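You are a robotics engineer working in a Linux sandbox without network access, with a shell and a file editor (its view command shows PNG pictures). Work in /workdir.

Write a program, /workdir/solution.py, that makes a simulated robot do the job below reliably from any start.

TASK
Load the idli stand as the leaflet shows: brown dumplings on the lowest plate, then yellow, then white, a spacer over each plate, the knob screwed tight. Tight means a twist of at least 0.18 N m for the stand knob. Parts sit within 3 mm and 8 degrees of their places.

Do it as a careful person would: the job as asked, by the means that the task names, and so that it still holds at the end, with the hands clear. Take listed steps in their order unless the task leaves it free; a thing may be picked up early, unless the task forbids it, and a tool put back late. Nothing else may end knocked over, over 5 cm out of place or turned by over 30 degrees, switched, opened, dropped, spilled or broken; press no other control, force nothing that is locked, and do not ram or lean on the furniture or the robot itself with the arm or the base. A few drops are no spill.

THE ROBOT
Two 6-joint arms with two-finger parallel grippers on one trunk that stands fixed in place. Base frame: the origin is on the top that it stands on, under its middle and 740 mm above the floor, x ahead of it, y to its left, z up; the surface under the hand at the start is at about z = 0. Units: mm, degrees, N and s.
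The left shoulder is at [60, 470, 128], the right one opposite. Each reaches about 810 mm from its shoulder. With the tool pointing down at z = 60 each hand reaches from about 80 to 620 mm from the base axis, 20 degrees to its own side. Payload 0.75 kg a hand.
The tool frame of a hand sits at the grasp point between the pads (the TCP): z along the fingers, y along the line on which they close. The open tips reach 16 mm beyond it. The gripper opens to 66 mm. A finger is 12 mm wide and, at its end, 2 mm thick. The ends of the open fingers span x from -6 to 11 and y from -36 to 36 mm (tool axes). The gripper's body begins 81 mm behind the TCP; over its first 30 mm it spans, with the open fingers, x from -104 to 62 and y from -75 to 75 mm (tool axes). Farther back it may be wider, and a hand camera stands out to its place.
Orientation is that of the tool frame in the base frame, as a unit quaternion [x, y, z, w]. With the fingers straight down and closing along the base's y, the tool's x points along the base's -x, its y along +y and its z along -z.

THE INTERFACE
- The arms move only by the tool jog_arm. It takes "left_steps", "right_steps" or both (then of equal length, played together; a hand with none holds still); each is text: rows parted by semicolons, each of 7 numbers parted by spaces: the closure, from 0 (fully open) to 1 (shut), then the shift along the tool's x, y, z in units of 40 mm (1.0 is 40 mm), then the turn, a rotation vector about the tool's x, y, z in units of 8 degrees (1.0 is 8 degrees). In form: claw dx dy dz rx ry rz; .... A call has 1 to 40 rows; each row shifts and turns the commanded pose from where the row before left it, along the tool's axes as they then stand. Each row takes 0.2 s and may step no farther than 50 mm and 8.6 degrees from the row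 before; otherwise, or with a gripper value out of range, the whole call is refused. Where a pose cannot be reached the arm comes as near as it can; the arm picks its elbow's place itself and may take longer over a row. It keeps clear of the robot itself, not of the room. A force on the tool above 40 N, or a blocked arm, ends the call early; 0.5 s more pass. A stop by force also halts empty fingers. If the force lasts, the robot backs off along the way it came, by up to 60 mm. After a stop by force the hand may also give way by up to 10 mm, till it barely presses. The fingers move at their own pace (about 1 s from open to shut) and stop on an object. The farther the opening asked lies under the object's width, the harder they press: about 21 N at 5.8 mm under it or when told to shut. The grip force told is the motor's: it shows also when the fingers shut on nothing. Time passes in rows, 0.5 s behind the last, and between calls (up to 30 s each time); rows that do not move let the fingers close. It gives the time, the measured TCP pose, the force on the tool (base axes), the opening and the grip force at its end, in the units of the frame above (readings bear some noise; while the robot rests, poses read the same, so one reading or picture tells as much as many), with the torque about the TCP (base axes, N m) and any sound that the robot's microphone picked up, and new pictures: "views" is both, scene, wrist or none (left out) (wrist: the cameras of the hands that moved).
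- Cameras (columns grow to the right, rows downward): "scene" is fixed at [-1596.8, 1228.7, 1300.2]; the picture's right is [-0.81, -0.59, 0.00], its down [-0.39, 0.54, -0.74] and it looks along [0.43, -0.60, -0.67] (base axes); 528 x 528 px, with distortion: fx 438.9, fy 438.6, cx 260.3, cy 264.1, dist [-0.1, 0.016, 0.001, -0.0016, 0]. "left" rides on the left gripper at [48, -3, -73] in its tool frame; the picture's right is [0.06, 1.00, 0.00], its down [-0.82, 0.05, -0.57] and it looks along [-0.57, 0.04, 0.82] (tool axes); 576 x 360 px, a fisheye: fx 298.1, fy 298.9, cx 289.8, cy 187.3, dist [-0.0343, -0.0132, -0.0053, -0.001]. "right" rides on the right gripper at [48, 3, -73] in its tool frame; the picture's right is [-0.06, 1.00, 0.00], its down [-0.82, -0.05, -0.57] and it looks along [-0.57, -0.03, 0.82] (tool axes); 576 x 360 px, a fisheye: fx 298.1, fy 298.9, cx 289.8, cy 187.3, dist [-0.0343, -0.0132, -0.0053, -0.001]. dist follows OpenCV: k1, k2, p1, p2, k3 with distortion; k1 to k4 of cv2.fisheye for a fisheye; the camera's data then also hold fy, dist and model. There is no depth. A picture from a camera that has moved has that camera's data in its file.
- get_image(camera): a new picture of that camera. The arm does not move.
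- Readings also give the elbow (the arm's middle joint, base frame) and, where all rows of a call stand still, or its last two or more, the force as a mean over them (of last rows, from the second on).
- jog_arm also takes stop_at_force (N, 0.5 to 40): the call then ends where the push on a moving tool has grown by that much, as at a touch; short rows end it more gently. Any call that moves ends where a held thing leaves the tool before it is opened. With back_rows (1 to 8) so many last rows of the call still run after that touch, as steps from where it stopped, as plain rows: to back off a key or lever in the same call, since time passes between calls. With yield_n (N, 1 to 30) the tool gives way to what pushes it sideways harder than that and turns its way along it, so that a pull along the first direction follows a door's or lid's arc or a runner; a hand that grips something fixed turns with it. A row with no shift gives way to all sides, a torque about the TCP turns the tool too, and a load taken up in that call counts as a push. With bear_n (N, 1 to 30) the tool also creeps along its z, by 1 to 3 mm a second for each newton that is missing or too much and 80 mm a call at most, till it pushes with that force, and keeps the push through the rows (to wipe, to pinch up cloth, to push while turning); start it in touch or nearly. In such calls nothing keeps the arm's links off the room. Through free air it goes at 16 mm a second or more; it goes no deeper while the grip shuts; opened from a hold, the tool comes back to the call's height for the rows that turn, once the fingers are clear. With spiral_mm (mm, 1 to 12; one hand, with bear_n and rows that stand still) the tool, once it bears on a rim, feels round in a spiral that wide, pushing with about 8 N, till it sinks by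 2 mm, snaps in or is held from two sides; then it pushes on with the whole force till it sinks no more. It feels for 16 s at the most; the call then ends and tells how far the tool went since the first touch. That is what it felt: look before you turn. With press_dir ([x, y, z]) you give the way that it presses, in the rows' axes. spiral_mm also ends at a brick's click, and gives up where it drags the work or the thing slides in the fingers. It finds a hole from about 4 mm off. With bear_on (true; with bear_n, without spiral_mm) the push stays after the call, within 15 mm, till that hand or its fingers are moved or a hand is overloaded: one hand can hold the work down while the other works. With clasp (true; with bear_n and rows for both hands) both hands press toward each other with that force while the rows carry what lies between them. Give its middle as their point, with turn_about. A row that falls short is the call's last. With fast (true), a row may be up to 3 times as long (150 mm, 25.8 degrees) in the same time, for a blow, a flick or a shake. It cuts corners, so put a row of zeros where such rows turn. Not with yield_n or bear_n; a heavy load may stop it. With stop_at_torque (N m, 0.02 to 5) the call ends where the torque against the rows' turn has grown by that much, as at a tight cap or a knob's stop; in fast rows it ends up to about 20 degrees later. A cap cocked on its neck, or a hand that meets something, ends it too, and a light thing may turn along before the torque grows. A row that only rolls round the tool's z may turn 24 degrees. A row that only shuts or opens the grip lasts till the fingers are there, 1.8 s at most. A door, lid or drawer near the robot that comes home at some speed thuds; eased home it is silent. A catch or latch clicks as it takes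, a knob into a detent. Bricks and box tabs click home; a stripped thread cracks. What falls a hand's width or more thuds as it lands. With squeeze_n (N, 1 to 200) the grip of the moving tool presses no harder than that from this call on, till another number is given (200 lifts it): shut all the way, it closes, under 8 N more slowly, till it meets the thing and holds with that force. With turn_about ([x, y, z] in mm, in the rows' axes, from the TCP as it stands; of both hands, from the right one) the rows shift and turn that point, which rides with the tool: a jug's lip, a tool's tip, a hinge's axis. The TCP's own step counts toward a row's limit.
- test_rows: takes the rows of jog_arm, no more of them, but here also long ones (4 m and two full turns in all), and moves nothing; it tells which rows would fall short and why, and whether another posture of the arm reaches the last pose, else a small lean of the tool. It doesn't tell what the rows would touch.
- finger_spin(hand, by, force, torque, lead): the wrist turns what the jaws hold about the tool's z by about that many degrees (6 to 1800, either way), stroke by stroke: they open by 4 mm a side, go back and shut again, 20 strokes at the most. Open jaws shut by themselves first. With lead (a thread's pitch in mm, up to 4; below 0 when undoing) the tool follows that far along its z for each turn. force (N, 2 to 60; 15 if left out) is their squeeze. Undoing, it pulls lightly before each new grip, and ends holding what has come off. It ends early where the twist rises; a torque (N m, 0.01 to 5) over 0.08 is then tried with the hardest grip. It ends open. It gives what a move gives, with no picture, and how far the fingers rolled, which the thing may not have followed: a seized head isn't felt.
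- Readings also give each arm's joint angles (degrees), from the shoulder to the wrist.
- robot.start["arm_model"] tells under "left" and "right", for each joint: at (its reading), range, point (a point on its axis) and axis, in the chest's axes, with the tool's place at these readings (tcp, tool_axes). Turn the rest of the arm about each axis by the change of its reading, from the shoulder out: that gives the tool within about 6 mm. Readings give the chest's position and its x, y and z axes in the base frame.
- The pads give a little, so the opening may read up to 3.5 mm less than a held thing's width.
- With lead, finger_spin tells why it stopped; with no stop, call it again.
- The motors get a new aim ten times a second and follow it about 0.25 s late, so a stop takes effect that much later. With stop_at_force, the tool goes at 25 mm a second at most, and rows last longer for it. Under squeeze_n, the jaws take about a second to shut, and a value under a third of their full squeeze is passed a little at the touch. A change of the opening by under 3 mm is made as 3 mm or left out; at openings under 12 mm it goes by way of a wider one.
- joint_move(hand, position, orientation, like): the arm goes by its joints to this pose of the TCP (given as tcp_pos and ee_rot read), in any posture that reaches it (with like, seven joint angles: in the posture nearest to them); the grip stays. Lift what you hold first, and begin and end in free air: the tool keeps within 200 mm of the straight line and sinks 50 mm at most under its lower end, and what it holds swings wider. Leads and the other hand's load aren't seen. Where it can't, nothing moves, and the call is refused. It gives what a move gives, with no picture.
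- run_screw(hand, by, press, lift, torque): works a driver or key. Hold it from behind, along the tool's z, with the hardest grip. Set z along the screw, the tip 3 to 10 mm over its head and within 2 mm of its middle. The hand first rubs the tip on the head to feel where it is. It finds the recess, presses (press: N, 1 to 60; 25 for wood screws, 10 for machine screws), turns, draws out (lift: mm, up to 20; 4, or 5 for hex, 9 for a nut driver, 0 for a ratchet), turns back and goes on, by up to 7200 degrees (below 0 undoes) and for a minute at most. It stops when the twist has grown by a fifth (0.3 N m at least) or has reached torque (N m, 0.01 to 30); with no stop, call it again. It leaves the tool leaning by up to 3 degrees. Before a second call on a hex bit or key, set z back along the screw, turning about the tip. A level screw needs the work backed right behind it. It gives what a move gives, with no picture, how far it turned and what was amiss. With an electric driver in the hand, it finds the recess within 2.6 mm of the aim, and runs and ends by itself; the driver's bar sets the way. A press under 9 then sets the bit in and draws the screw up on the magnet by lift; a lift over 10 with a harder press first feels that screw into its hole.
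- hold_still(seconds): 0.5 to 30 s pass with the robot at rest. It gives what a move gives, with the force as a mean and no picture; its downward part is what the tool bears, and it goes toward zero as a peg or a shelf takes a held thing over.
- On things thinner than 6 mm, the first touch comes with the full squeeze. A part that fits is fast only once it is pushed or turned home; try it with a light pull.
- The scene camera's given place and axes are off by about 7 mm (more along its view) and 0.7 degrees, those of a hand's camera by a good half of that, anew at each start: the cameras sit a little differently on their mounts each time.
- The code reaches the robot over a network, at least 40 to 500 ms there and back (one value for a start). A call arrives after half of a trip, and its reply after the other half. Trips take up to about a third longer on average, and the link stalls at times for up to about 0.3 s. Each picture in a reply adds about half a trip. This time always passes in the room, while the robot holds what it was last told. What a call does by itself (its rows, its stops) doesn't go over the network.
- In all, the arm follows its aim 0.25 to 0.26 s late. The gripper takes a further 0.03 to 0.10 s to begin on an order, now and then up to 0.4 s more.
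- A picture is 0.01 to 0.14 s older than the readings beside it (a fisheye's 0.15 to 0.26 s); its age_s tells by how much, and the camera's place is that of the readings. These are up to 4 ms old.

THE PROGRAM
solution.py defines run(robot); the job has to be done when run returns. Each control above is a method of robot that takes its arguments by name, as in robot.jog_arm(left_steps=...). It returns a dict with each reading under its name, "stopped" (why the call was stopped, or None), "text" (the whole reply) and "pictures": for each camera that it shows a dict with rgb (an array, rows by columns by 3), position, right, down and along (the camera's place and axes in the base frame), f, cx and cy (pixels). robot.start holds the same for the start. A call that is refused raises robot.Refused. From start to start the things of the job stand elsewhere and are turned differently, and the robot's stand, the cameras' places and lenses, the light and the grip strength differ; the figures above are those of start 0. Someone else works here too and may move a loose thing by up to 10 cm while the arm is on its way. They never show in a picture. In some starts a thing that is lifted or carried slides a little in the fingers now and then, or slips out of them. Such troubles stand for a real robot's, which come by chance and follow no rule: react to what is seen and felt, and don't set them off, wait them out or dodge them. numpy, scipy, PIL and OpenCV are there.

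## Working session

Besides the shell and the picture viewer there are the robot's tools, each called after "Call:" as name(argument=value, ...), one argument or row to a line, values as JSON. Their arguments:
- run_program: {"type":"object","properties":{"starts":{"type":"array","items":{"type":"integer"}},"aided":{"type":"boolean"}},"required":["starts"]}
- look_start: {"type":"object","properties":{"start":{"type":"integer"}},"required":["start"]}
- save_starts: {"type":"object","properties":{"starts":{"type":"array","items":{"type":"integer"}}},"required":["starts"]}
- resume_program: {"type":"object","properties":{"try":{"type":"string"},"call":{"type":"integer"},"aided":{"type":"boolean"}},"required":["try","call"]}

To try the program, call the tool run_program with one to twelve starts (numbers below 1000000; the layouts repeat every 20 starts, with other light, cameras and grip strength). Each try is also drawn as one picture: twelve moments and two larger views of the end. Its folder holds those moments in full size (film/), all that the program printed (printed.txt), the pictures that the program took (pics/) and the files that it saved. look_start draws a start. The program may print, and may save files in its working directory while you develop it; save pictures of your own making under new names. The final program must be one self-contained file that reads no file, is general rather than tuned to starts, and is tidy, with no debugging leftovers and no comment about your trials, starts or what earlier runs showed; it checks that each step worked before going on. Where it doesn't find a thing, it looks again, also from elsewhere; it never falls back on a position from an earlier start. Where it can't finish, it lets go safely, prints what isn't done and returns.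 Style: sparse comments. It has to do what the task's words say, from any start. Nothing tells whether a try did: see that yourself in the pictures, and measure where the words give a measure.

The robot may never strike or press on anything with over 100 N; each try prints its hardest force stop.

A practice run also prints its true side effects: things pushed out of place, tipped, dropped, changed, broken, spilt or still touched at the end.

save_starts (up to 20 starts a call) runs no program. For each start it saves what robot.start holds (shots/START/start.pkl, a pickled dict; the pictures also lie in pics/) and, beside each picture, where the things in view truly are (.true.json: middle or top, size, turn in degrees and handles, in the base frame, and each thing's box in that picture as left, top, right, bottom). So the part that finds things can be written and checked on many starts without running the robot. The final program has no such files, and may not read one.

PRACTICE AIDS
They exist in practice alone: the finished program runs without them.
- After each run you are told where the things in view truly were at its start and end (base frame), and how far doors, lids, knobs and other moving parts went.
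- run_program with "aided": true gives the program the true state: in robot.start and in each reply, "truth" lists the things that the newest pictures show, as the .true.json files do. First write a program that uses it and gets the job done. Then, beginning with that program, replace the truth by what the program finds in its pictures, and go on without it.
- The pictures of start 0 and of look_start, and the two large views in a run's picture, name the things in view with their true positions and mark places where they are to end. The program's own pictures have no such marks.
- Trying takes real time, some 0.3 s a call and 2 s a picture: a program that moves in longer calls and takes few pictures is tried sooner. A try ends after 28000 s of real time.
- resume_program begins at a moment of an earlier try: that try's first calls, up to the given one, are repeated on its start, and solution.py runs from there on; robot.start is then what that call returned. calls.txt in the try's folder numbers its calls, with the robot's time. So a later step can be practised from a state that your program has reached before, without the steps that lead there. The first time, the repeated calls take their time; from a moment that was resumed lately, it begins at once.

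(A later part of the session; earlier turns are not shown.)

```bash
cd /workdir && cat src/e_cal.py src/f_plan.py src/g_hold.py
```

```text
# ---------------------------------------------------------------- calibration

class Calibration:
    """Finds both arms' errors from things that stand still and are seen from several places."""

    def __init__(self, arms):
        self.arms, self.marks, self.sightings = arms, [], []

    def add(self, view, thing, points, pixels, noise, within):
        near = [m for m in self.marks if m.kind == thing.kind and norm(m.p - thing.p) < within]
        if near:
            mark = min(near, key=lambda m: norm(m.p - thing.p))
        else:
            mark = Thing(thing.kind, thing.p, thing.R)
            mark.shades = []
            self.marks.append(mark)
        mark.shades.append(thing.shade)
        mark.score += 2 if thing.kind == "dumpling" and thing.score > 0.85 else 1
        if thing.kind == "plate":
            points = points @ turn(2, np.radians(120 * np.round((thing.yaw - mark.yaw) / 120))).T
        self.sightings.append((view, mark, np.atleast_2d(points), np.atleast_2d(pixels), noise))

    def believed(self, least):
        """The things that were seen surely enough; of two that can't both be there, the one seen last."""
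        things = []
        for mark in dict.fromkeys(s[1] for s in reversed(self.sightings)):
            if mark and mark.score >= least:
                if mark.kind not in ("stand", "knob") or all(thing.kind != mark.kind for thing in things):
                    things.append(Thing(mark.kind, mark.p, mark.R))
                    things[-1].shade = np.median(mark.shades, 0)
        return things

    def misses(self, sightings):
        """A function that gives one arm's misses in its pictures from its errors and the marks' places."""
        views = list(dict.fromkeys(s[0] for s in sightings))
        sizes = [len(s[2]) for s in sightings]
        of_view = np.repeat([views.index(s[0]) for s in sightings], sizes)
        of_mark = np.repeat([self.marks.index(s[1]) if s[1] else -1 for s in sightings], sizes)
        points, pixels = (np.vstack([s[k] for s in sightings]) for k in (2, 3))
        noise = np.repeat([s[4] for s in sightings], sizes)[:, None]
        q, mount_p, mount_R = (np.array([getattr(v, name) for v in views]) for name in ("q", "mount_p", "mount_R"))
        lens, heights = views[0], [m.p[2] for m in self.marks]

        def misses(errors, marks):
            p, R = true_pose(lens.arm.side, q, errors)
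            world = np.c_[marks[:, :2], heights][of_mark] + np.einsum("nij,nj->ni", turn(2, np.radians(marks[:, 2]))[of_mark], points)
            at_tool = np.where(of_mark[:, None] < 0, points, np.einsum("ni,nij->nj", world - p[of_view], R[of_view]))
            mount = rotvec(np.radians(errors[28:31])) @ mount_R
            local = np.einsum("ni,nij->nj", at_tool - mount_p[of_view] - errors[25:28], mount[of_view])
            return (lens.middle + errors[31:33] + lens.given_focal * (1 + errors[33] / 100) * lens.lens(local) - pixels) / noise

        return misses, of_mark

    def solve(self, cuts=(20, 6, 3, 2, 2)):
        count = len(DOUBT)
        values = np.concatenate([arm.errors for arm in self.arms] + [[*m.p[:2], m.yaw] for m in self.marks])
        errors, marks = values[:2 * count].reshape(2, count), values[2 * count:].reshape(-1, 3)
        groups = [[s for s in self.sightings if s[0].arm is arm] for arm in self.arms]
        models = [(k, *self.misses(group)) for k, group in enumerate(groups) if group and self.marks]
        prior = np.r_[np.tile(DOUBT, 2)**-2.0, np.full(marks.size, 1e-5)]
        for cut in cuts:
            normal, pull = np.diag(prior), prior * np.r_[errors.ravel(), np.zeros(marks.size)]
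            for k, misses, of_mark in models:
                miss = misses(errors[k], marks)
                slopes = np.zeros((len(miss), 2, len(values)))
                for i, step in enumerate(1e-3 * np.eye(count)):
                    slopes[:, :, k * count + i] = (misses(errors[k] + step, marks) - miss) * 1e3
                for i, step in enumerate(1e-3 * np.eye(3)):
                    slopes[np.arange(len(miss)), :, 2 * count + 3 * np.maximum(of_mark, 0) + i] = (misses(errors[k], marks + step) - miss) * 1e3
                weight = np.repeat(1 / (1 + (miss**2).sum(1) / cut**2), 2)
                slopes = slopes.reshape(-1, len(values))
                normal, pull = normal + slopes.T * weight @ slopes, pull + slopes.T @ (weight * miss.ravel())
            values -= np.linalg.solve(normal, pull)
        for arm, own in zip(self.arms, errors):
            arm.errors = own
        for mark, (x, y, yaw) in zip(self.marks, marks):
            mark.p[:2], mark.R = (x, y), turn(2, np.radians(yaw))
        for view in {s[0] for s in self.sightings}:
            view.update()

    def study(self, view, within, kinds):
        """Find the things of these kinds in a view and note them."""
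        found = []
        if "finger" in kinds and sum(s[1] is None and s[0].arm is view.arm for s in self.sightings) < 4:
            tips = fit_outline(view, Thing("finger", view.tool_p, view.tool_R), np.c_[view.R.T * [[4], [4], [3]], np.zeros((3, 3))],
                               view.both_fingers([FINGERTIP]))
            points = np.array([(3, sign * (view.width / 2 + 3), 10) for sign in (1, -1)])
            if tips.score > 0.6:
                self.sightings.append((view, None, points, view.project(tips.at(points)), 3.0))
        if "plate" in kinds:
            for plate, numbers, pixels in plates_in(view, TRAY_FLOOR):
                self.add(view, plate, HOLES[numbers], pixels, 0.35, 2.5 * within)
                found.append(plate)
        for kind, find, height, noise in (("dumpling", dumplings_in, 15, 0.8), ("spacer", spacers_in, 18, 0.4), ("knob", knobs_in, 15, 0.6)):
            for thing in find(view, TRAY_FLOOR) if kind in kinds else []:
                if thing.seen > 0.6:
                    self.add(view, thing, [0, 0, height], view.project(thing.at([0, 0, height])), noise * (1 if thing.seen > 0.85 else 3), within)
                found.append(thing)
        for stand in stands_in(view) if "stand" in kinds else []:
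            self.add(view, stand, [0, 0, 2], view.project(stand.at([0, 0, 2])), 0.5, within)
            found.append(stand)
        return found


# ---------------------------------------------------------------- paths

def box(xs, ys, zs, spacing=14.0):
    """Points on the faces of a box."""
    axes = [np.linspace(a, b, int(np.ceil((b - a) / spacing)) + 1) for a, b in (xs, ys, zs)]
    points = np.stack(np.meshgrid(*axes), -1).reshape(-1, 3)
    return points[((points == points.min(0)) | (points == points.max(0))).any(1)]


BODY = np.vstack([box((-22, 22), (-75, 75), (-105, -81)), box((-35, 32), (-36, 36), (-135, -95), 24),
                  box((42, 62), (-12, 12), (-83, -63)), box((-104, -36), (-21, 21), (-150, -102), 17),
                  box((-32, 32), (-42, 42), (-235, -150), 32)])
JAW = np.vstack([box(xs, ys, (z, z), 12) for z, xs, ys in [
    (16, (-3, 8), (0, 2)), (6, (-6, 10), (1, 7)), (-6, (-10, 13), (2, 13)), (-18, (-14, 16), (3, 19)),
    (-30, (-18, 19), (4, 24)), (-43, (-23, 27), (5, 29)), (-56, (-28, 27), (6, 30)), (-70, (-22, 22), (5, 32))]])


def hand_points(opening, load=None):
    jaw = JAW + [0, opening / 2, 0]
    return np.vstack([BODY, jaw, jaw * [1, -1, 1]] + ([] if load is None else [load]))


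class Room:
    """What the hands must keep clear of: upright posts (x, y, radius, top) and the leaning leaflet."""

    def __init__(self, posts, leaflet):
        self.posts, self.leaflet = np.array(posts, float).reshape(-1, 4), leaflet

    def clearance(self, arm, q, hand, floor=0.0):
        q = np.atleast_2d(q)
        p, R = arm.pose(q)
        elbow, wrist = forward(arm.side, q)[2:]
        forearm = wrist[:, None] + np.linspace(0, 1, 16)[:, None] * (elbow - wrist)[:, None] - 50 * UP
        x, y, z = np.moveaxis(np.concatenate([p[:, None] + hand @ np.swapaxes(R, 1, 2), forearm], 1), -1, 0).astype(np.float32)
        gap = np.minimum(z - floor, np.maximum(0.93 * (self.leaflet + 0.38 * z - x), z - 270)).min(1)
        lowest = z.min(1)
        for px, py, radius, top in self.posts:
            near = (lowest < top + 40) & (np.hypot(p[:, 0] - px, p[:, 1] - py) < radius + (160 if top < 60 else 500))
            if near.any():
                gap[near] = np.minimum(gap[near], np.maximum(np.hypot(x[near] - px, y[near] - py) - radius, z[near] - top).min(1))
        for barred in arm.barred:
            gap = np.minimum(gap, np.degrees(np.abs(q - barred)[:, :5].max(1)))
        return np.where(in_range(q), np.minimum(gap, 40), -99.0)

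    def route(self, arm, start, goal, hand, margin=13.0):
        """Stances from start to goal that keep the margin, or near the ends as much of it as these have."""
        ends = self.clearance(arm, arm.joints([start, goal]), hand)
        scale = np.array([1, 1, 1.2, 2, 2])
        dice = np.random.default_rng(1)

        def free(a, b):
            q = arm.line(a, b)
            if np.abs(np.diff(q, axis=0)).max() > 0.25:
                return False
            p = np.linspace(a, b, len(q))[:, :3]
            need = np.minimum(margin, np.minimum(*(gap + 0.08 * norm(p - end[:3], axis=1) for gap, end in zip(ends, (start, goal)))) - 2)
            if ends[0] < -90:
                need = np.where(norm(p - start[:3], axis=1) < 40, -100, np.maximum(need, min(5, ends[1] - 2)))
            return all((self.clearance(arm, q[k::3], hand) >= need[k::3]).all() for k in range(min(3, len(q))))

        def shortened(path):
            done = [0]
            while done[-1] < len(path) - 1:
                done.append(next(k for k in range(len(path) - 1, done[-1], -1) if k == done[-1] + 1 or free(path[done[-1]], path[k])))
            return [path[k] for k in done]

        if ends[1] < -90:
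            return None
        options = [[start, goal]]
        for z in (max(start[2], goal[2]), 95, 130, 170, 215, 245):
            up, down = (np.r_[s[:2], max(s[2], z), s[3:]] for s in (start, goal))
            options += [[start, up, goal], [start, down, goal], [start, up, down, goal]]
        for a in range(0, 360, 45):
            options += [[start, end + np.r_[90 * level(a), 0, 0], goal] for end in (start, goal)]
        for path in sorted(options, key=lambda s: norm(np.diff(s, axis=0) * scale, axis=1).sum()):
            if all(free(a, b) for a, b in zip(path, path[1:])):
                return [s for k, s in enumerate(path) if k == 0 or norm(s - path[k - 1]) > 0.1]
        trees = [[start]], [[goal]]
        for count in range(900):
            grown, other = trees[count % 2], trees[1 - count % 2]
            aim = start + dice.uniform(-0.2, 1.2) * (goal - start) + dice.normal(size=5) * [90, 90, 45, 30, 7] + [0, 0, 35, 0, 0]
            branch = min(grown, key=lambda path: norm((path[-1] - aim) * scale))
            aim = branch[-1] + (aim - branch[-1]) * min(1, dice.uniform(25, 90) / norm((aim - branch[-1]) * scale))
            if free(branch[-1], aim):
                grown.append(branch + [aim])
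                meet = min(other, key=lambda path: norm((path[-1] - aim) * scale))
                if free(aim, meet[-1]):
                    path = grown[-1] + meet[::-1]
                    return shortened(path[::-1] if count % 2 else path)
        return None


# ---------------------------------------------------------------- holding things

# Height of the pads above the thing's foot, openings for taking and leaving it, widths that mean it is held,
# squeeze, length of the straight way in and out, and the pitches to choose from.
Grip = namedtuple("Grip", "height wide loose least most squeeze approach pitches")
GRIP = {
    "plate": Grip(23, 42, 34, 14, 21, 200, 65, [42, 45, 38, 33]),
    "dumpling": Grip(16, 56, 47, 28, 40, 4, 65, [0, -5, 5, -10, 10, -15, 15, -21, 22, -27, 29, 36]),
    "spacer": Grip(15, 42, 32, 15, 22, 200, 65, [28, 33, 38]),
    "knob": Grip(16, 52, 46, 25, 35, 200, 40, [0]),
    "stand": Grip(130, 48, 40, 4, 11, 200, 65, [35, 42, 28]),
}
POST = {"plate": [(76, 12), (9, 28)], "dumpling": [(18.5, 22), (12, 31), (4, 37)], "spacer": [(9.5, 22)], "knob": [(16, 23)],
        "stand": [(60, 3), (10, 20), (4, ROD_TOP)]}
PAD = np.array([2.7, 0.0, 9.0])


def ahead(stance, distance):
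    """The stance moved along the fingers."""
    stance = np.array(stance, float)
    stance[..., :3] += distance * facing(stance[..., 3], stance[..., 4])[..., 2]
    return stance


def grasp_at(kind, p, heading, pitch):
    heading, pitch = np.broadcast_arrays(np.asarray(heading, float), np.asarray(pitch, float))
    pad = PAD * [kind != "knob", 1, 1]
    return np.concatenate([p + GRIP[kind].height * UP - facing(heading, pitch) @ pad, heading[..., None], pitch[..., None]], -1)


class Hold:
    """How a thing sits in the fingers."""

    def __init__(self, arm, thing):
        self.arm, self.kind, self.shade = arm, thing.kind, thing.shade
        self.note(thing)
        self.p[1] -= (self.p + GRIP[self.kind].height * self.R[:, 2])[1]

    def note(self, thing):
        p, R = self.arm.pose()
        self.p, self.R = R.T @ (thing.p - p), R.T @ thing.R

    def thing(self):
        p, R = self.arm.pose()
        thing = Thing(self.kind, p + R @ self.p, R @ self.R)
        thing.shade = self.shade
        return thing

    @property
    def firm(self):
        return GRIP[self.kind].least < self.arm.width < GRIP[self.kind].most

    @property
    def load(self):
        return self.p + np.vstack([circle(radius, z, 14) for radius, top in POST[self.kind] for z in (0, top)]) @ self.R.T

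    def stance(self, p, heading):
        """The stance in which the thing stands upright at p."""
        pitch = np.degrees(np.arctan2(-self.R[0, 2], -self.R[2, 2]))
        return np.r_[p - facing(heading, pitch) @ self.p, heading, pitch]

    def measure(self):
        """See how the thing sits now; gives the view."""
        view = self.arm.look()
        if not self.firm:
            raise Trouble("the %s is not in the fingers" % self.kind)
        thing, pad, none = self.thing(), view.tool_p + view.tool_R @ PAD, np.zeros(3)
        y = view.tool_R[:, 1]
        spin, tip, sink = np.r_[none, thing.R[:, 2]], np.r_[none, y], np.r_[-UP, none]
        spread, slips = [np.r_[0.6 * y, none], 1.2 * sink], [0 * spin, 4 * sink]
        if self.kind in ("plate", "dumpling"):
            spread.append(np.r_[(1.5 if self.kind == "plate" else 0.4) * np.cross(y, UP), none])
        if self.kind != "dumpling":
            spread.append(2 * tip)
            slips += [7 * tip, -7 * tip]
        if self.kind in ("plate", "knob"):
            spread.append(4 * spin)
            slips += [angle * spin for angle in (-18, -9, 9, 18)]
        fits = [fit_outline(view, shifted(thing, slip, pad), spread, pivot=pad) for slip in slips]
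        p, R = self.p, self.R
        thing = max(fits, key=lambda fit: fit.score + 0.02 * (fit is fits[0]))
        self.note(thing)
        dbg('inhand', self.kind, self.p - p, np.degrees(Rotation.from_matrix(self.R @ R.T).as_rotvec()), thing.score, fits[0].score, tr(thing))
        return view
```

```bash
cd /workdir && cat src/h_scene.py
```

```text
# ---------------------------------------------------------------- the bench

TRUNK = [(0, 0, 58, 100), (0, 0, 28, 900)]
PARK = {"left": np.array([250.0, 330, 250, -35, 0]), "right": np.array([250.0, -330, 250, 35, 0])}
SEEN_BY = {"left": ("finger", "plate", "stand"), "right": ("finger", "plate", "stand", "dumpling", "spacer", "knob")}
FINDERS = {"plate": lambda view, foot: [found[0] for found in plates_in(view, foot)],
           "dumpling": dumplings_in, "spacer": spacers_in, "knob": knobs_in}
HEADINGS = np.arange(-220.0, 221.0, 5.0)


class Bench:
    """What is known of the things on the bench, and the ways to look at them and to move among them."""

    def __init__(self, robot):
        self.robot = robot
        self.left, self.right = Arm(robot, "left"), Arm(robot, "right")
        self.loose, self.stack, self.views = [], [], []
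        self.leaflet = 465.0

    def all(self, kind):
        return [thing for thing in self.loose if thing.kind == kind]

    @property
    def top(self):
        """The highest plate on the stand, or the bare stand."""
        return [thing for thing in self.stack if thing.kind in ("stand", "plate")][-1]

    def axis(self, z):
        return np.r_[self.stack[0].p[:2], z]

    def other(self, arm):
        return self.left if arm is self.right else self.right

    def room(self, without=()):
        posts = [(*thing.p[:2], radius, thing.p[2] + top) for thing in self.loose + self.stack if thing not in without
                 for radius, top in POST[thing.kind]]
        if not self.stack and not self.all("stand") and not self.right.hold:
            posts.append((340, -30, 190, ROD_TOP))
        return Room(posts + TRUNK, self.leaflet)

    def travel(self, arm, goal, without=()):
        room, hand = self.room(without), hand_points(arm.width, arm.hold.load if arm.hold else None)
        route = room.route(arm, arm.stance(), np.array(goal, float), hand)
        if route is None:
            raise Trouble("no free way for the %s hand" % arm.side)
        dbg('route', arm.side, len(route), np.array(goal))
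        for start, end in zip(route, route[1:]):
            gap = room.clearance(arm, arm.line(start, end), hand).min()
            arm.go(end, np.clip(7 * gap, 80, 150 if arm.hold else 200))

    def viewpoint(self, arm, target, heading, pitch, distance):
        """The free stance nearest to the wish from which the target shows in the open part of the picture."""
        grid = np.stack(np.meshgrid([0, -15, 15, -35, 35], [0, 6, -6, 12, 20, 30, 40], [0, 25, 50, 90, 140, -30], [0, 7, 14, -7]), -1).reshape(-1, 4)
        grid = grid[np.argsort(np.abs(grid) @ [1 / 15, 1 / 6, 1 / 25, 1 / 8])]
        headings, pitches, distances, slants = (grid + [heading, pitch, distance, 21]).T
        offsets = distances[:, None] * turn(1, np.radians(-slants))[..., 2] + [48, 0, -73]
        stances = np.c_[target - np.einsum("nij,nj->ni", facing(headings, pitches), offsets), headings, pitches]
        room, hand = self.room(), hand_points(FULL_OPEN)
        for stance in stances[in_range(arm.joints(stances)) & (stances[:, 2] > target[2] + 75)]:
            if room.clearance(arm, arm.joints(stance), hand)[0] > 22:
                return stance
        raise Trouble("no place for the %s hand to look from" % arm.side)

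    def look_at(self, arm, target, heading, pitch, distance):
        if arm.closure and not arm.hold:
            arm.grip(FULL_OPEN)
        self.travel(arm, self.viewpoint(arm, np.array(target, float), heading, pitch, distance))
        return arm.look()

    def merits(self, arm, kind, p, without, rise):
        """How well each pitch and heading suits a grip on a thing at p that is also to be raised."""
        grip = GRIP[kind]
        grasps = grasp_at(kind, p, HEADINGS, np.array(grip.pitches)[:, None]).reshape(-1, 5)
        raised = grasps + rise * RAISE
        if rise > 60:
            grasps[:, 2] = np.maximum(grasps[:, 2], ROD_TOP - 100)
        q = arm.joints(np.array([grasps, ahead(grasps, -grip.approach), raised]))
        fit = in_range(q).all(0) & (np.abs(np.diff(q, axis=0)) < 1.3).all((0, 2)) & (np.abs(grasps[:, 3] - np.degrees(q[0, :, 0])) < 175)
        room = self.room(without)
        room.posts = room.posts[(norm(room.posts[:, :2] - p[:2], axis=1) < 260) & (room.posts[:, 3] > p[2] + 11)]
        merit = np.full(len(grasps), -np.inf)
        if fit.any():
            gap = np.min([room.clearance(arm, angles[fit], hand_points(grip.wide - 6), floor=-10) for angles in q], 0)
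            degrees = np.degrees(q[:, fit])
            strain = (np.maximum(30 - degrees[..., 4], 0) / 5 + np.maximum(np.abs(degrees[..., 2] - 82) - 54, 0) / 5
                      + np.abs(degrees[..., 3]) / 40 + np.abs(degrees[..., 5]) / 90).max(0)
            merit[fit] = np.where(gap > 6, np.minimum(gap, 16) - strain, -np.inf)
        return merit.reshape(-1, len(HEADINGS)) - 0.2 * np.arange(len(grip.pitches))[:, None]

    def choose(self, arm, thing, target, rise):
        """Headings for taking a thing and for setting it at the target, and the pitch for both."""
        threaded = [] if thing.kind == "dumpling" else self.stack[:1]
        take = self.merits(arm, thing.kind, thing.p, [thing], 45)
        put = self.merits(arm, thing.kind, target.p, [thing, *threaded], rise)
        total = take[:, :, None] + put[:, None, :]
        twist = HEADINGS - HEADINGS[:, None]
        if thing.kind in ("plate", "stand"):
            total[:, np.abs(wrap(twist + thing.yaw - target.yaw, 120 if thing.kind == "plate" else 720)) > 2.6] = -np.inf
        k, i, j = np.unravel_index((total - np.abs(twist) / 120).argmax(), total.shape)
        dbg('choose', arm.side, thing.kind, take[k, i], put[k, j], HEADINGS[i], HEADINGS[j], GRIP[thing.kind].pitches[k])
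        if not np.isfinite(total[k, i, j]):
            raise Trouble("the %s hand has no good grip on the %s" % (arm.side, thing.kind))
        return HEADINGS[i], HEADINGS[j], GRIP[thing.kind].pitches[k]

    def survey(self):
        calibration = Calibration([self.left, self.right])

        def study(arm, target, heading, pitch, distance):
            self.views.append(self.look_at(arm, target, heading, pitch, distance))
            calibration.study(self.views[-1], 27, SEEN_BY[arm.side])
            calibration.solve()
            self.loose = calibration.believed(1)

        for arm in (self.left, self.right):
            arm.follow(np.linspace(arm.q, arm.joints(PARK[arm.side]), 30)[1:], 200)
            arm.learn(np.abs(arm.way) > 0.9, 0.6)
        study(self.left, (270, 310, 16), -10, -20, 320)
        study(self.left, (340, 180, 16), -50, -15, 320)
        study(self.left, (330, -20, 0), -60, 5, 320)
        plates = sorted((t.p for t in self.all("plate")), key=lambda p: p[1]) or [np.array([320.0, 250, 4])]
        for k, offset, pitch in ((0, -15, 30), (0, -60, -20), (1, 25, 20), (2, 75, 0), (2, -40, -25)):
            p = plates[k % len(plates)]
            study(self.left, p, bearing(p - SHOULDER["left"]) + offset, pitch, 185)
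        self.travel(self.left, PARK["left"])
        study(self.right, (290, -290, 20), 0, -20, 320)
        study(self.right, (400, -270, 20), 0, -15, 300)
        middle = np.median([t.p for t in self.all("dumpling")] or [(310, -275, 4)], 0)
        for shift, heading, pitch in (((110, -30, 0), -65, -5), ((20, 50, 0), 20, 0), ((100, 0, 0), 65, 15), ((90, -20, 0), 100, -20)):
            study(self.right, middle + shift, heading, pitch, 200)
        study(self.right, (280, 140, 0), 80, 20, 300)
        study(self.right, (330, -20, 0), 65, 5, 310)
        calibration.marks, calibration.sightings = [], []
        for view in self.views:
            view.update()
            calibration.study(view, 8, SEEN_BY[view.arm.side])
        calibration.solve()
        self.loose = calibration.believed(2)
        self.stack = self.all("stand")
        self.loose = [t for t in self.loose if t.kind != "stand"]
        self.loose = [t for t in self.loose if t.kind != "dumpling" or all(norm(t.p - k.p) > 20 for k in self.all("knob"))]
        self.leaflet = np.median([t.p[0] for t in self.all("spacer")] or [420]) + 45

    def bare(self, points):
        """Whether most pictures show at these points the colour that the table has round the stand."""
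        ring = np.vstack([values[seen, 1:] for values, seen in (view.sample(self.axis(0) + circle(72)) for view in self.views)])
        samples = [view.sample(points) for view in self.views]
        votes = sum(seen * np.where(norm(values[..., 1:] - np.median(ring, 0), axis=-1) < 0.3, 1, -1) for values, seen in samples)
        return (votes > 0) | (norm(points - self.axis(0), axis=-1) < 66)

    def sight(self, view):
        """The top plate or the bare stand as a view shows it, or None."""
        top = self.top
        z, radius, part = (2, 60, OUTLINE["stand"][0]) if top.kind == "stand" else (SHEET, 76, circle(76, SHEET, 96))
        found = fit_outline(view, top, [2, 2, 0, 0, 0, 0], [part])
        if found.score < 0.7:
            for middle, _ in round_things(view, top.p[2] + z, radius, False, 0.25)[:4]:
                if norm((middle - top.p)[:2]) < 125 and abs(tint(view, middle + circle(0.75 * radius))[1]) < 0.25:
                    other = fit_outline(view, Thing(top.kind, middle - z * UP, top.R), [2, 2, 0, 0, 0, 0], [part])
                    found = other if other.score > found.score + 0.1 else found
        holes = top.kind == "plate" and fit_holes(view, found)
        if not holes and (found.score < 0.55 or found.seen < 0.3):
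            dbg('no sight', view.arm.side, found.score, found.seen)
            return None
        if holes and holes.score > 8 and holes.p[2] > top.p[2] + 5:
            raise Trouble("the plate is not down on its seat")
        if top.kind == "plate":
            start = Thing("plate", [*(holes or found).p[:2], top.p[2]], turn(2, np.radians((holes or found).yaw)))
            found = fit_outline(view, start, [1, 1, 0, 1.2, 1.2, 1])
        dbg('sight', view.arm.side, top.kind, found.p - top.p, found.score, found.seen, found.yaw, holes and int(holes.score), tr(found))
        return found

    def shift_stack(self, shift):
        for thing in self.stack:
            thing.p[:2] += shift[:2]

    def note_top(self, view):
        """Take the stand's place from a view, if that shows it."""
        found, top = self.sight(view), self.top
        if found:
            self.shift_stack(found.at(14 * UP) - self.axis(0))
            top.p, top.R = found.p, found.R
        return bool(found)

    def locate(self, arm):
        """Look at the stand from close by and note where it is."""
        for offset, pitch, distance in ((0, 0, 240), (-35, 0, 320), (35, -10, 340)):
            heading = bearing(self.top.p - SHOULDER[arm.side]) + offset
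            if self.note_top(self.look_at(arm, self.top.p, heading, pitch, distance)):
                return
        raise Trouble("the stand is not to be seen")

    def stand_by(self, arm):
        """Put an idle hand where it has the stand in view."""
        target = self.top.p
        self.watched = self.sight(self.look_at(arm, target, bearing(target - SHOULDER[arm.side]), 22, 370))

    def watch(self, arm):
        """Follow the stand with the idle hand's camera; gives how far it has moved."""
        found = self.sight(arm.look())
        if not found or not self.watched or norm(found.p - self.watched.p) < 1.5:
            return 0.0
        shift, self.watched = found.p - self.watched.p, found
        self.shift_stack(shift)
        return norm(shift[:2])
```

```bash
cd /workdir && cat src/i_job.py
```

```text
# ---------------------------------------------------------------- the job

LAYERS = ("brown", "yellow", "white")
FIRST_SEAT, STOREY, KNOB_SEAT = 20.0, 50.0, 170.0
NEAR_ENOUGH = 485.0
KNOB_GRIP = 189.0
# Twists on the knob (N m) at which the free stand turns along and at which the knob is tight with a good margin.
SNUG, TIGHT = 0.13, 0.35
# The bearing from the rod at which the left hand can press on the top plate.
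LAND = 80.0
PROBES = [(0, 0), (0, 0)] + [p[:2] for p in circle(2.2, 0, 4)] + [p[:2] for p in circle(3.5, 0, 6, 30)]


class Job(Bench):
    def refind(self, view, thing):
        """A loose thing as a close view shows it, or None."""
        if thing.kind == "plate":
            found = fit_outline(view, thing, [2, 2, 0, 0, 0, 2])
            dbg('refind plate', found.score, found.seen, fit_holes(view, found) and fit_holes(view, found).score)
            return found if found.score > 0.55 else None
        if thing.kind == "stand":
            found = fit_outline(view, thing, [1.5, 1.5, 0, 0, 0, 0], [lathe((100, 4), (ROD_TOP, 4))])
            dbg('rod', found.p - thing.p, found.score, found.seen)
            return thing if found.score > 0.5 else None
        found = fit_outline(view, thing, [2, 2, 0, 0, 0, 8 * (thing.kind == "knob")])
        dbg('refind', thing.kind, found.p - thing.p, found.score, found.seen, tr(found))
        return found if found.score > 0.6 else None

    def grasp(self, arm, thing, stance):
        grip = GRIP[thing.kind]
        arm.go(stance, 90)
        arm.settle(1.0)
        arm.grip(0, grip.squeeze)
        dbg('shut', arm.width, arm.miss())
        if not grip.least < arm.width < grip.most:
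            raise Trouble("the fingers missed the %s" % thing.kind)
        arm.hold = Hold(arm, thing)

    def take(self, arm, thing, target, rise, lift=45.0):
        """Pick a thing up in a grip that suits the target; gives the heading for setting it down."""
        grip = GRIP[thing.kind]
        heading, then, pitch = self.choose(arm, thing, target, rise)
        if thing.kind == "knob":
            heading += wrap(thing.yaw + 22.5 - heading, 45)
        arm.grip(grip.wide)
        self.travel(arm, ahead(grasp_at(thing.kind, thing.p, heading, pitch), -max(grip.approach, 65)))
        view = arm.look()
        found = self.refind(view, thing)
        if not found:
            near = [t for t in FINDERS[thing.kind](view, thing.p[2]) if norm(t.p - thing.p) < 15] if thing.kind != "stand" else []
            if not near:
                raise Trouble("the %s is not where it was" % thing.kind)
            found = near[0]
        dbg('found', thing.kind, found.p - thing.p, found.score, tr(found))
        thing.p[:2], thing.R = found.p[:2], found.R
        grasp = grasp_at(thing.kind, thing.p, heading, pitch)
        self.grasp(arm, thing, grasp)
        if thing in self.loose:
            self.loose.remove(thing)
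        arm.go(grasp + lift * RAISE, 80)
        arm.learn(np.abs(arm.way) > 0.9, 0.6)
        if thing.kind != "stand":
            arm.hold.measure()
        return then

    def leave(self, arm, p):
        """Open the fingers and draw them back; gives the thing that now stands at p."""
        thing, grip = arm.hold.thing(), GRIP[arm.hold.kind]
        dbg('leave', thing.kind, thing.p - p, 'miss', arm.miss(), tr(thing))
        thing.p, thing.R = np.array(p, float), turn(2, np.radians(thing.yaw))
        arm.grip(grip.loose)
        arm.hold = None
        arm.go(ahead(arm.stance(), -grip.approach), 80)
        arm.learn(np.abs(arm.way) > 0.9, 0.5)
        return thing

    def bring_stand(self):
        """Set the stand nearer to the right arm if that can't reach all over it."""
        arm, stand = self.right, self.stack[0]
        self.locate(arm)
        if norm((stand.p - SHOULDER["right"])[:2]) < NEAR_ENOUGH and stand.p[0] > 275:
            return
        grid = np.stack(np.meshgrid(np.arange(100, 500, 4.0), np.arange(-260, 200, 4.0), [0.0]), -1)[:, :, 0]
        free = 4 * ndimage.distance_transform_edt(self.bare(grid))
        far = norm((grid - SHOULDER["right"])[..., :2], axis=-1)
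        cost = norm(grid - stand.p, axis=-1) + 8 * np.maximum(far - NEAR_ENOUGH + 15, 0) + 4 * np.maximum(290 - grid[..., 0], 0)
        cost = np.where(free < 61, np.inf, cost + 10 * np.maximum(68 - free, 0) + np.maximum(80 - free, 0))
        place = grid.reshape(-1, 3)[cost.argmin()]
        dbg('place', stand.p, place, far.ravel()[cost.argmin()], free.ravel()[cost.argmin()])
        heading = self.take(arm, stand, Thing("stand", place), 20, lift=28)
        arm.go(arm.hold.stance(place + 20 * UP, heading), 70)
        arm.settle(2.0)
        arm.go(arm.hold.stance(place - 5 * UP, heading), 30)
        self.stack = [self.leave(arm, place)]
        self.locate(arm)

    def best_yaw(self):
        """The first plate's yaw at which the right hand gets best into the wells of the two low plates."""
        angles = np.arange(0, 360, 15)
        merits = np.array([[self.merits(self.right, "dumpling", self.axis(FIRST_SEAT + STOREY * storey + 2) + 41 * level(angle), [], 35).max()
                            for angle in angles + 60 * (1 - storey)] for storey in (0, 1)])
        worst = merits.reshape(6, -1).min(0)
        dbg('yaws', worst)
        return angles[(worst - np.abs(wrap(angles[:8], 120)) / 100).argmax()]

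    def probe(self, arm, tip):
        """Lower the held part gently from over the rod's tip; tells whether the rod went in."""
        arm.go(tip, 50)
        arm.settle(0.7, 1.5)
        tip = arm.stance()
        before = arm.miss()
        for depth in (14, 19, 24):
            arm.go(tip - depth * RAISE, 30, free=False)
            dbg('probe', depth, before, arm.miss(), arm.hold.thing().p[2], tr(arm.hold.thing()), tr(self.stack[0]))
            if arm.hold.thing().p[2] < ROD_TOP - 5:
                return True
            if arm.miss()[2] > 10:
                break
        arm.go(tip + 10 * RAISE, 50)
        return False

    def find_rod(self, arm, over):
        """Bring the held part on to the rod's tip. over(z) is the stance that holds it on the axis at that height."""
        self.travel(arm, over(ROD_TOP + 16))
        for offset in PROBES:
            arm.hold.measure()
            if self.watch(self.other(arm)) > 10 or abs(over(0)[3] - arm.stance()[3]) > 4:
                self.travel(arm, over(ROD_TOP + 16))
            if self.probe(arm, over(ROD_TOP + 5) + [*offset, 0, 0, 0]):
                return
        raise Trouble("the %s doesn't go on the rod" % arm.hold.kind)

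    def thread(self, arm, heading, seat, yaw=None):
        """Slide the held plate or spacer down the rod."""
        hold = arm.hold

        def over(z):
            twist = 0 if yaw is None else wrap(yaw - hold.thing().yaw + arm.stance()[3] - heading, 120)
            return hold.stance(self.axis(z), heading + twist)

        self.find_rod(arm, over)
        for z in (max(ROD_TOP - 45, seat), seat):
            arm.go(over(z), 80, free=False)
            dbg('down', arm.miss())
            if arm.miss()[2] > 16:
                arm.go(over(ROD_TOP + 16), 60)
                raise Trouble("the %s sticks on the rod" % hold.kind)
            hold.measure()
        for _ in range(2):
            gap, twist = hold.thing().p[2] - seat, over(0)[3] - arm.stance()[3]
            if gap > 2 or abs(twist) > 2:
                arm.go(over(seat - min(arm.miss()[2], 10)), 40, free=False)
        self.stack.append(self.leave(arm, self.axis(seat)))

    def add_plate(self, storey):
        arm, seat = self.left, FIRST_SEAT + STOREY * storey
        self.stand_by(self.right)
        self.locate(arm)
        yaw = self.top.yaw + 60 if storey else self.best_yaw()
        plate = min(self.all("plate"), key=lambda thing: norm(thing.p - self.axis(0)))
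        heading = self.take(arm, plate, Thing("plate", self.axis(seat), turn(2, np.radians(yaw))), ROD_TOP + 16 - seat)
        self.thread(arm, heading, seat, yaw)
        self.stand_by(arm)
        self.locate(self.right)

    def add_dumpling(self, colour, well):
        arm, plate = self.right, self.top
        dumpling = max((thing for thing in self.all("dumpling") if self.colour(thing) == colour), key=lambda thing: thing.p[1])
        heading = self.take(arm, dumpling, Thing("dumpling", plate.at(well)), 35)
        self.travel(arm, arm.hold.stance(plate.at(well) + 32 * UP, heading))
        self.note_top(arm.hold.measure())
        for _ in range(4):
            arm.go(arm.hold.stance(plate.at(well) + 2 * UP, heading), 45)
            arm.settle(0.7, 2.0)
            pitch = arm.stance()[4]
            dumpling = self.leave(arm, plate.at(well))
            view = arm.look()
            self.note_top(view)
            dumpling = self.refind(view, Thing("dumpling", plate.at(well), plate.R)) or dumpling
            dbg('RESULT', colour, dumpling.p - plate.at(well), seated(dumpling, plate))
            if norm(dumpling.p - plate.at(well)) < 1.8:
                break
            self.grasp(arm, dumpling, grasp_at("dumpling", dumpling.p + UP, heading, pitch))
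            arm.go(arm.stance() + 14 * RAISE, 45)
        self.stack.append(dumpling)

    def add_spacer(self):
        arm, seat = self.right, self.top.p[2] + HUB_TOP
        spacer = max(self.all("spacer"), key=lambda thing: thing.p[1])
        heading = self.take(arm, spacer, Thing("spacer", self.axis(seat)), ROD_TOP + 16 - seat)
        self.thread(arm, heading, seat)
        self.refind(arm.look(), self.stack[-1])

    def add_knob(self):
        arm = self.right
        self.locate(arm)
        heading = self.take(arm, self.all("knob")[0], Thing("knob", self.axis(KNOB_SEAT)), 30)
        self.find_rod(arm, lambda z: arm.hold.stance(self.axis(z), heading))
        arm.roll(135 - np.degrees(arm.goal[5]))
        self.stack.append(self.leave(arm, self.axis(KNOB_SEAT + 7)))

    def see_knob(self, view, play):
        """The knob on the rod as a view shows it; its height may be off by the play."""
        starts = [Thing("knob", self.axis(self.stack[-1].p[2]), turn(2, np.radians(yaw))) for yaw in (0, 15, 30)]
        found = max((fit_outline(view, start, [0.8, 0.8, play, 0, 0, 6]) for start in starts), key=lambda fit: fit.score)
        dbg('see knob', found.p - self.axis(0), found.score, found.seen, found.yaw, tr(found))
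        if found.score < 0.55:
            raise Trouble("the knob is not on the rod")
        return found

    def shut_on_knob(self):
        """Grip the knob and bear down on it a little."""
        arm = self.right
        arm.go(np.r_[self.axis(KNOB_GRIP), arm.stance()[3], 0], 70, free=False)
        arm.settle(0.8, 1.5)
        arm.grip(0)
        dbg('knob grip', arm.width, arm.miss(), arm.pose()[0])
        if not GRIP["knob"].least < arm.width < GRIP["knob"].most:
            raise Trouble("the fingers missed the knob")
        arm.go(arm.stance() - 3 * RAISE, 30, free=False)

    def reach_knob(self, roll):
        """Grip the knob on the rod by two flats, with the wrist rolled about this far."""
        arm = self.right
        heading = bearing(self.axis(0) - SHOULDER["right"]) - roll
        arm.grip(GRIP["knob"].loose)
        self.travel(arm, np.r_[self.axis(KNOB_GRIP + 50), heading, 0])
        heading += wrap(self.see_knob(arm.look(), 1).yaw + 22.5 - heading, 45)
        arm.go(np.r_[self.axis(KNOB_GRIP + 50), heading, 0], 150)
        self.drag = np.mean([arm.roll(angle) * np.sign(angle) for angle in (8, 8, -8, -8)])
        dbg('friction', self.drag)
        self.shut_on_knob()

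    def let_knob_go(self):
        self.right.grip(GRIP["knob"].loose)
        self.right.go(self.right.stance() + 50 * RAISE, 70)

    def run_down(self):
        """Turn the knob, stroke by stroke, till it bears on the spacer."""
        arm = self.right
        self.locate(arm)
        self.reach_knob(-130)
        for _ in range(13):
            for _ in range(3):
                twist = arm.roll(90) - self.drag
                dbg('stroke', twist, arm.miss())
                if twist > SNUG:
                    self.let_knob_go()
                    self.stack[-1].p[2] = KNOB_SEAT
                    return
            arm.grip(GRIP["knob"].loose)
            arm.roll(-270)
            self.shut_on_knob()
        raise Trouble("the knob doesn't screw down")

    def wrench(self, angle):
        """Turn the gripped knob by small steps, till it is tight or starts to slip; gives the greatest twist."""
        arm, most = self.right, 0.0
        start, width = arm.pose()[0], arm.width
        for _ in range(int(angle / 8)):
            twist = arm.roll(8) - self.drag
            dbg('wrench', twist, arm.width, np.degrees(arm.q[5]), arm.pose()[0] - start, knobs())
            if norm(arm.pose()[0] - start) > 3.5 or abs(arm.width - width) > 1.5:
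                break
            most = max(most, twist)
            if most > TIGHT:
                break
        return most

    def steady_stand(self):
        """Press the left fingertips on the top plate, between two dumplings."""
        arm, land = self.left, LAND + wrap(self.top.yaw - LAND, 120)
        stance = np.r_[self.top.at(SHEET * UP) + 48 * level(land) - facing(land - 180, 68) @ [8, 0, 16], land - 180, 68]
        arm.grip(0)
        self.travel(arm, ahead(stance, -90) + 25 * RAISE)
        arm.go(stance + 12 * RAISE, 60)
        arm.settle(1.5, 3.0)
        arm.go(stance - 30 * RAISE, 25, free=False)
        dbg('press', arm.miss(), arm.reply['left_ft_force'], knobs())
        if arm.miss()[2] < 18:
            raise Trouble("the left hand doesn't bear on the plate")

    def tighten(self):
        arm, twists = self.right, [0.0]
        self.travel(self.left, PARK["left"])
        self.run_down()
        for _ in range(7):
            self.locate(arm)
            spin = (self.top.yaw - LAND + 15) % 120 - 15
            if spin > 15:
                self.reach_knob(-spin / 2)
                self.wrench(spin + 8)
            else:
                self.reach_knob(55)
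                self.steady_stand()
                twists.append(self.wrench(160 - np.degrees(arm.goal[5])))
                arm.grip(GRIP["knob"].loose)
                self.left.go(self.left.stance() + 45 * RAISE, 40)
                self.left.go(ahead(self.left.stance(), -90), 90)
            self.let_knob_go()
            if max(twists) > TIGHT - 0.02 * (len(twists) - 2):
                break
        else:
            raise Trouble("the knob is not tight")
        self.travel(self.left, PARK["left"])
        view = self.look_at(arm, self.axis(150), bearing(self.top.p - SHOULDER["right"]), 25, 220)
        self.note_top(view)
        if self.see_knob(view, 3).p[2] > KNOB_SEAT + 3:
            raise Trouble("the knob is not down on its seat")
        self.tight = True

    def colour(self, dumpling):
        return min(self.shades, key=lambda name: norm((self.shades[name] - dumpling.shade) * [0.25, 1, 0.6]))

    def work(self):
        self.survey()
        gauge(self.loose)
        REC.log[0][2]['errors'] = {'left': self.left.errors, 'right': self.right.errors}
        shades = sorted((thing.shade for thing in self.all("dumpling")), key=lambda shade: shade[2])
        rest = sorted(shades[3:], key=lambda shade: shade[1] - 0.25 * shade[0])
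        self.shades = {"yellow": np.median(shades[:3], 0), "white": np.median(rest[:3], 0), "brown": np.median(rest[-3:], 0)}
        self.bring_stand()
        self.load()

    def load(self):
        while len(self.stack) < 17:
            snap(self)
            storey, count = divmod(len(self.stack) - 1, 5)
            if storey == 3:
                self.add_knob()
            elif count == 0:
                self.add_plate(storey)
            elif count < 4:
                empty = [well for well in WELLS if all(norm(self.top.at(well) - thing.p) > 15 for thing in self.stack[-count:][1 if count == 1 else 0:])]
                self.add_dumpling(LAYERS[storey], max(empty, key=lambda well: norm(self.top.at(well) - SHOULDER["right"])))
            else:
                for offset, pitch, distance in ((0, -18, 190), (-50, -10, 190), (40, -5, 230)):
                    self.sight(self.look_at(self.right, self.top.p + 15 * UP, bearing(self.top.p - SHOULDER["right"]) + offset, pitch, distance))
                self.add_spacer()
        snap(self)
        self.tighten()
```

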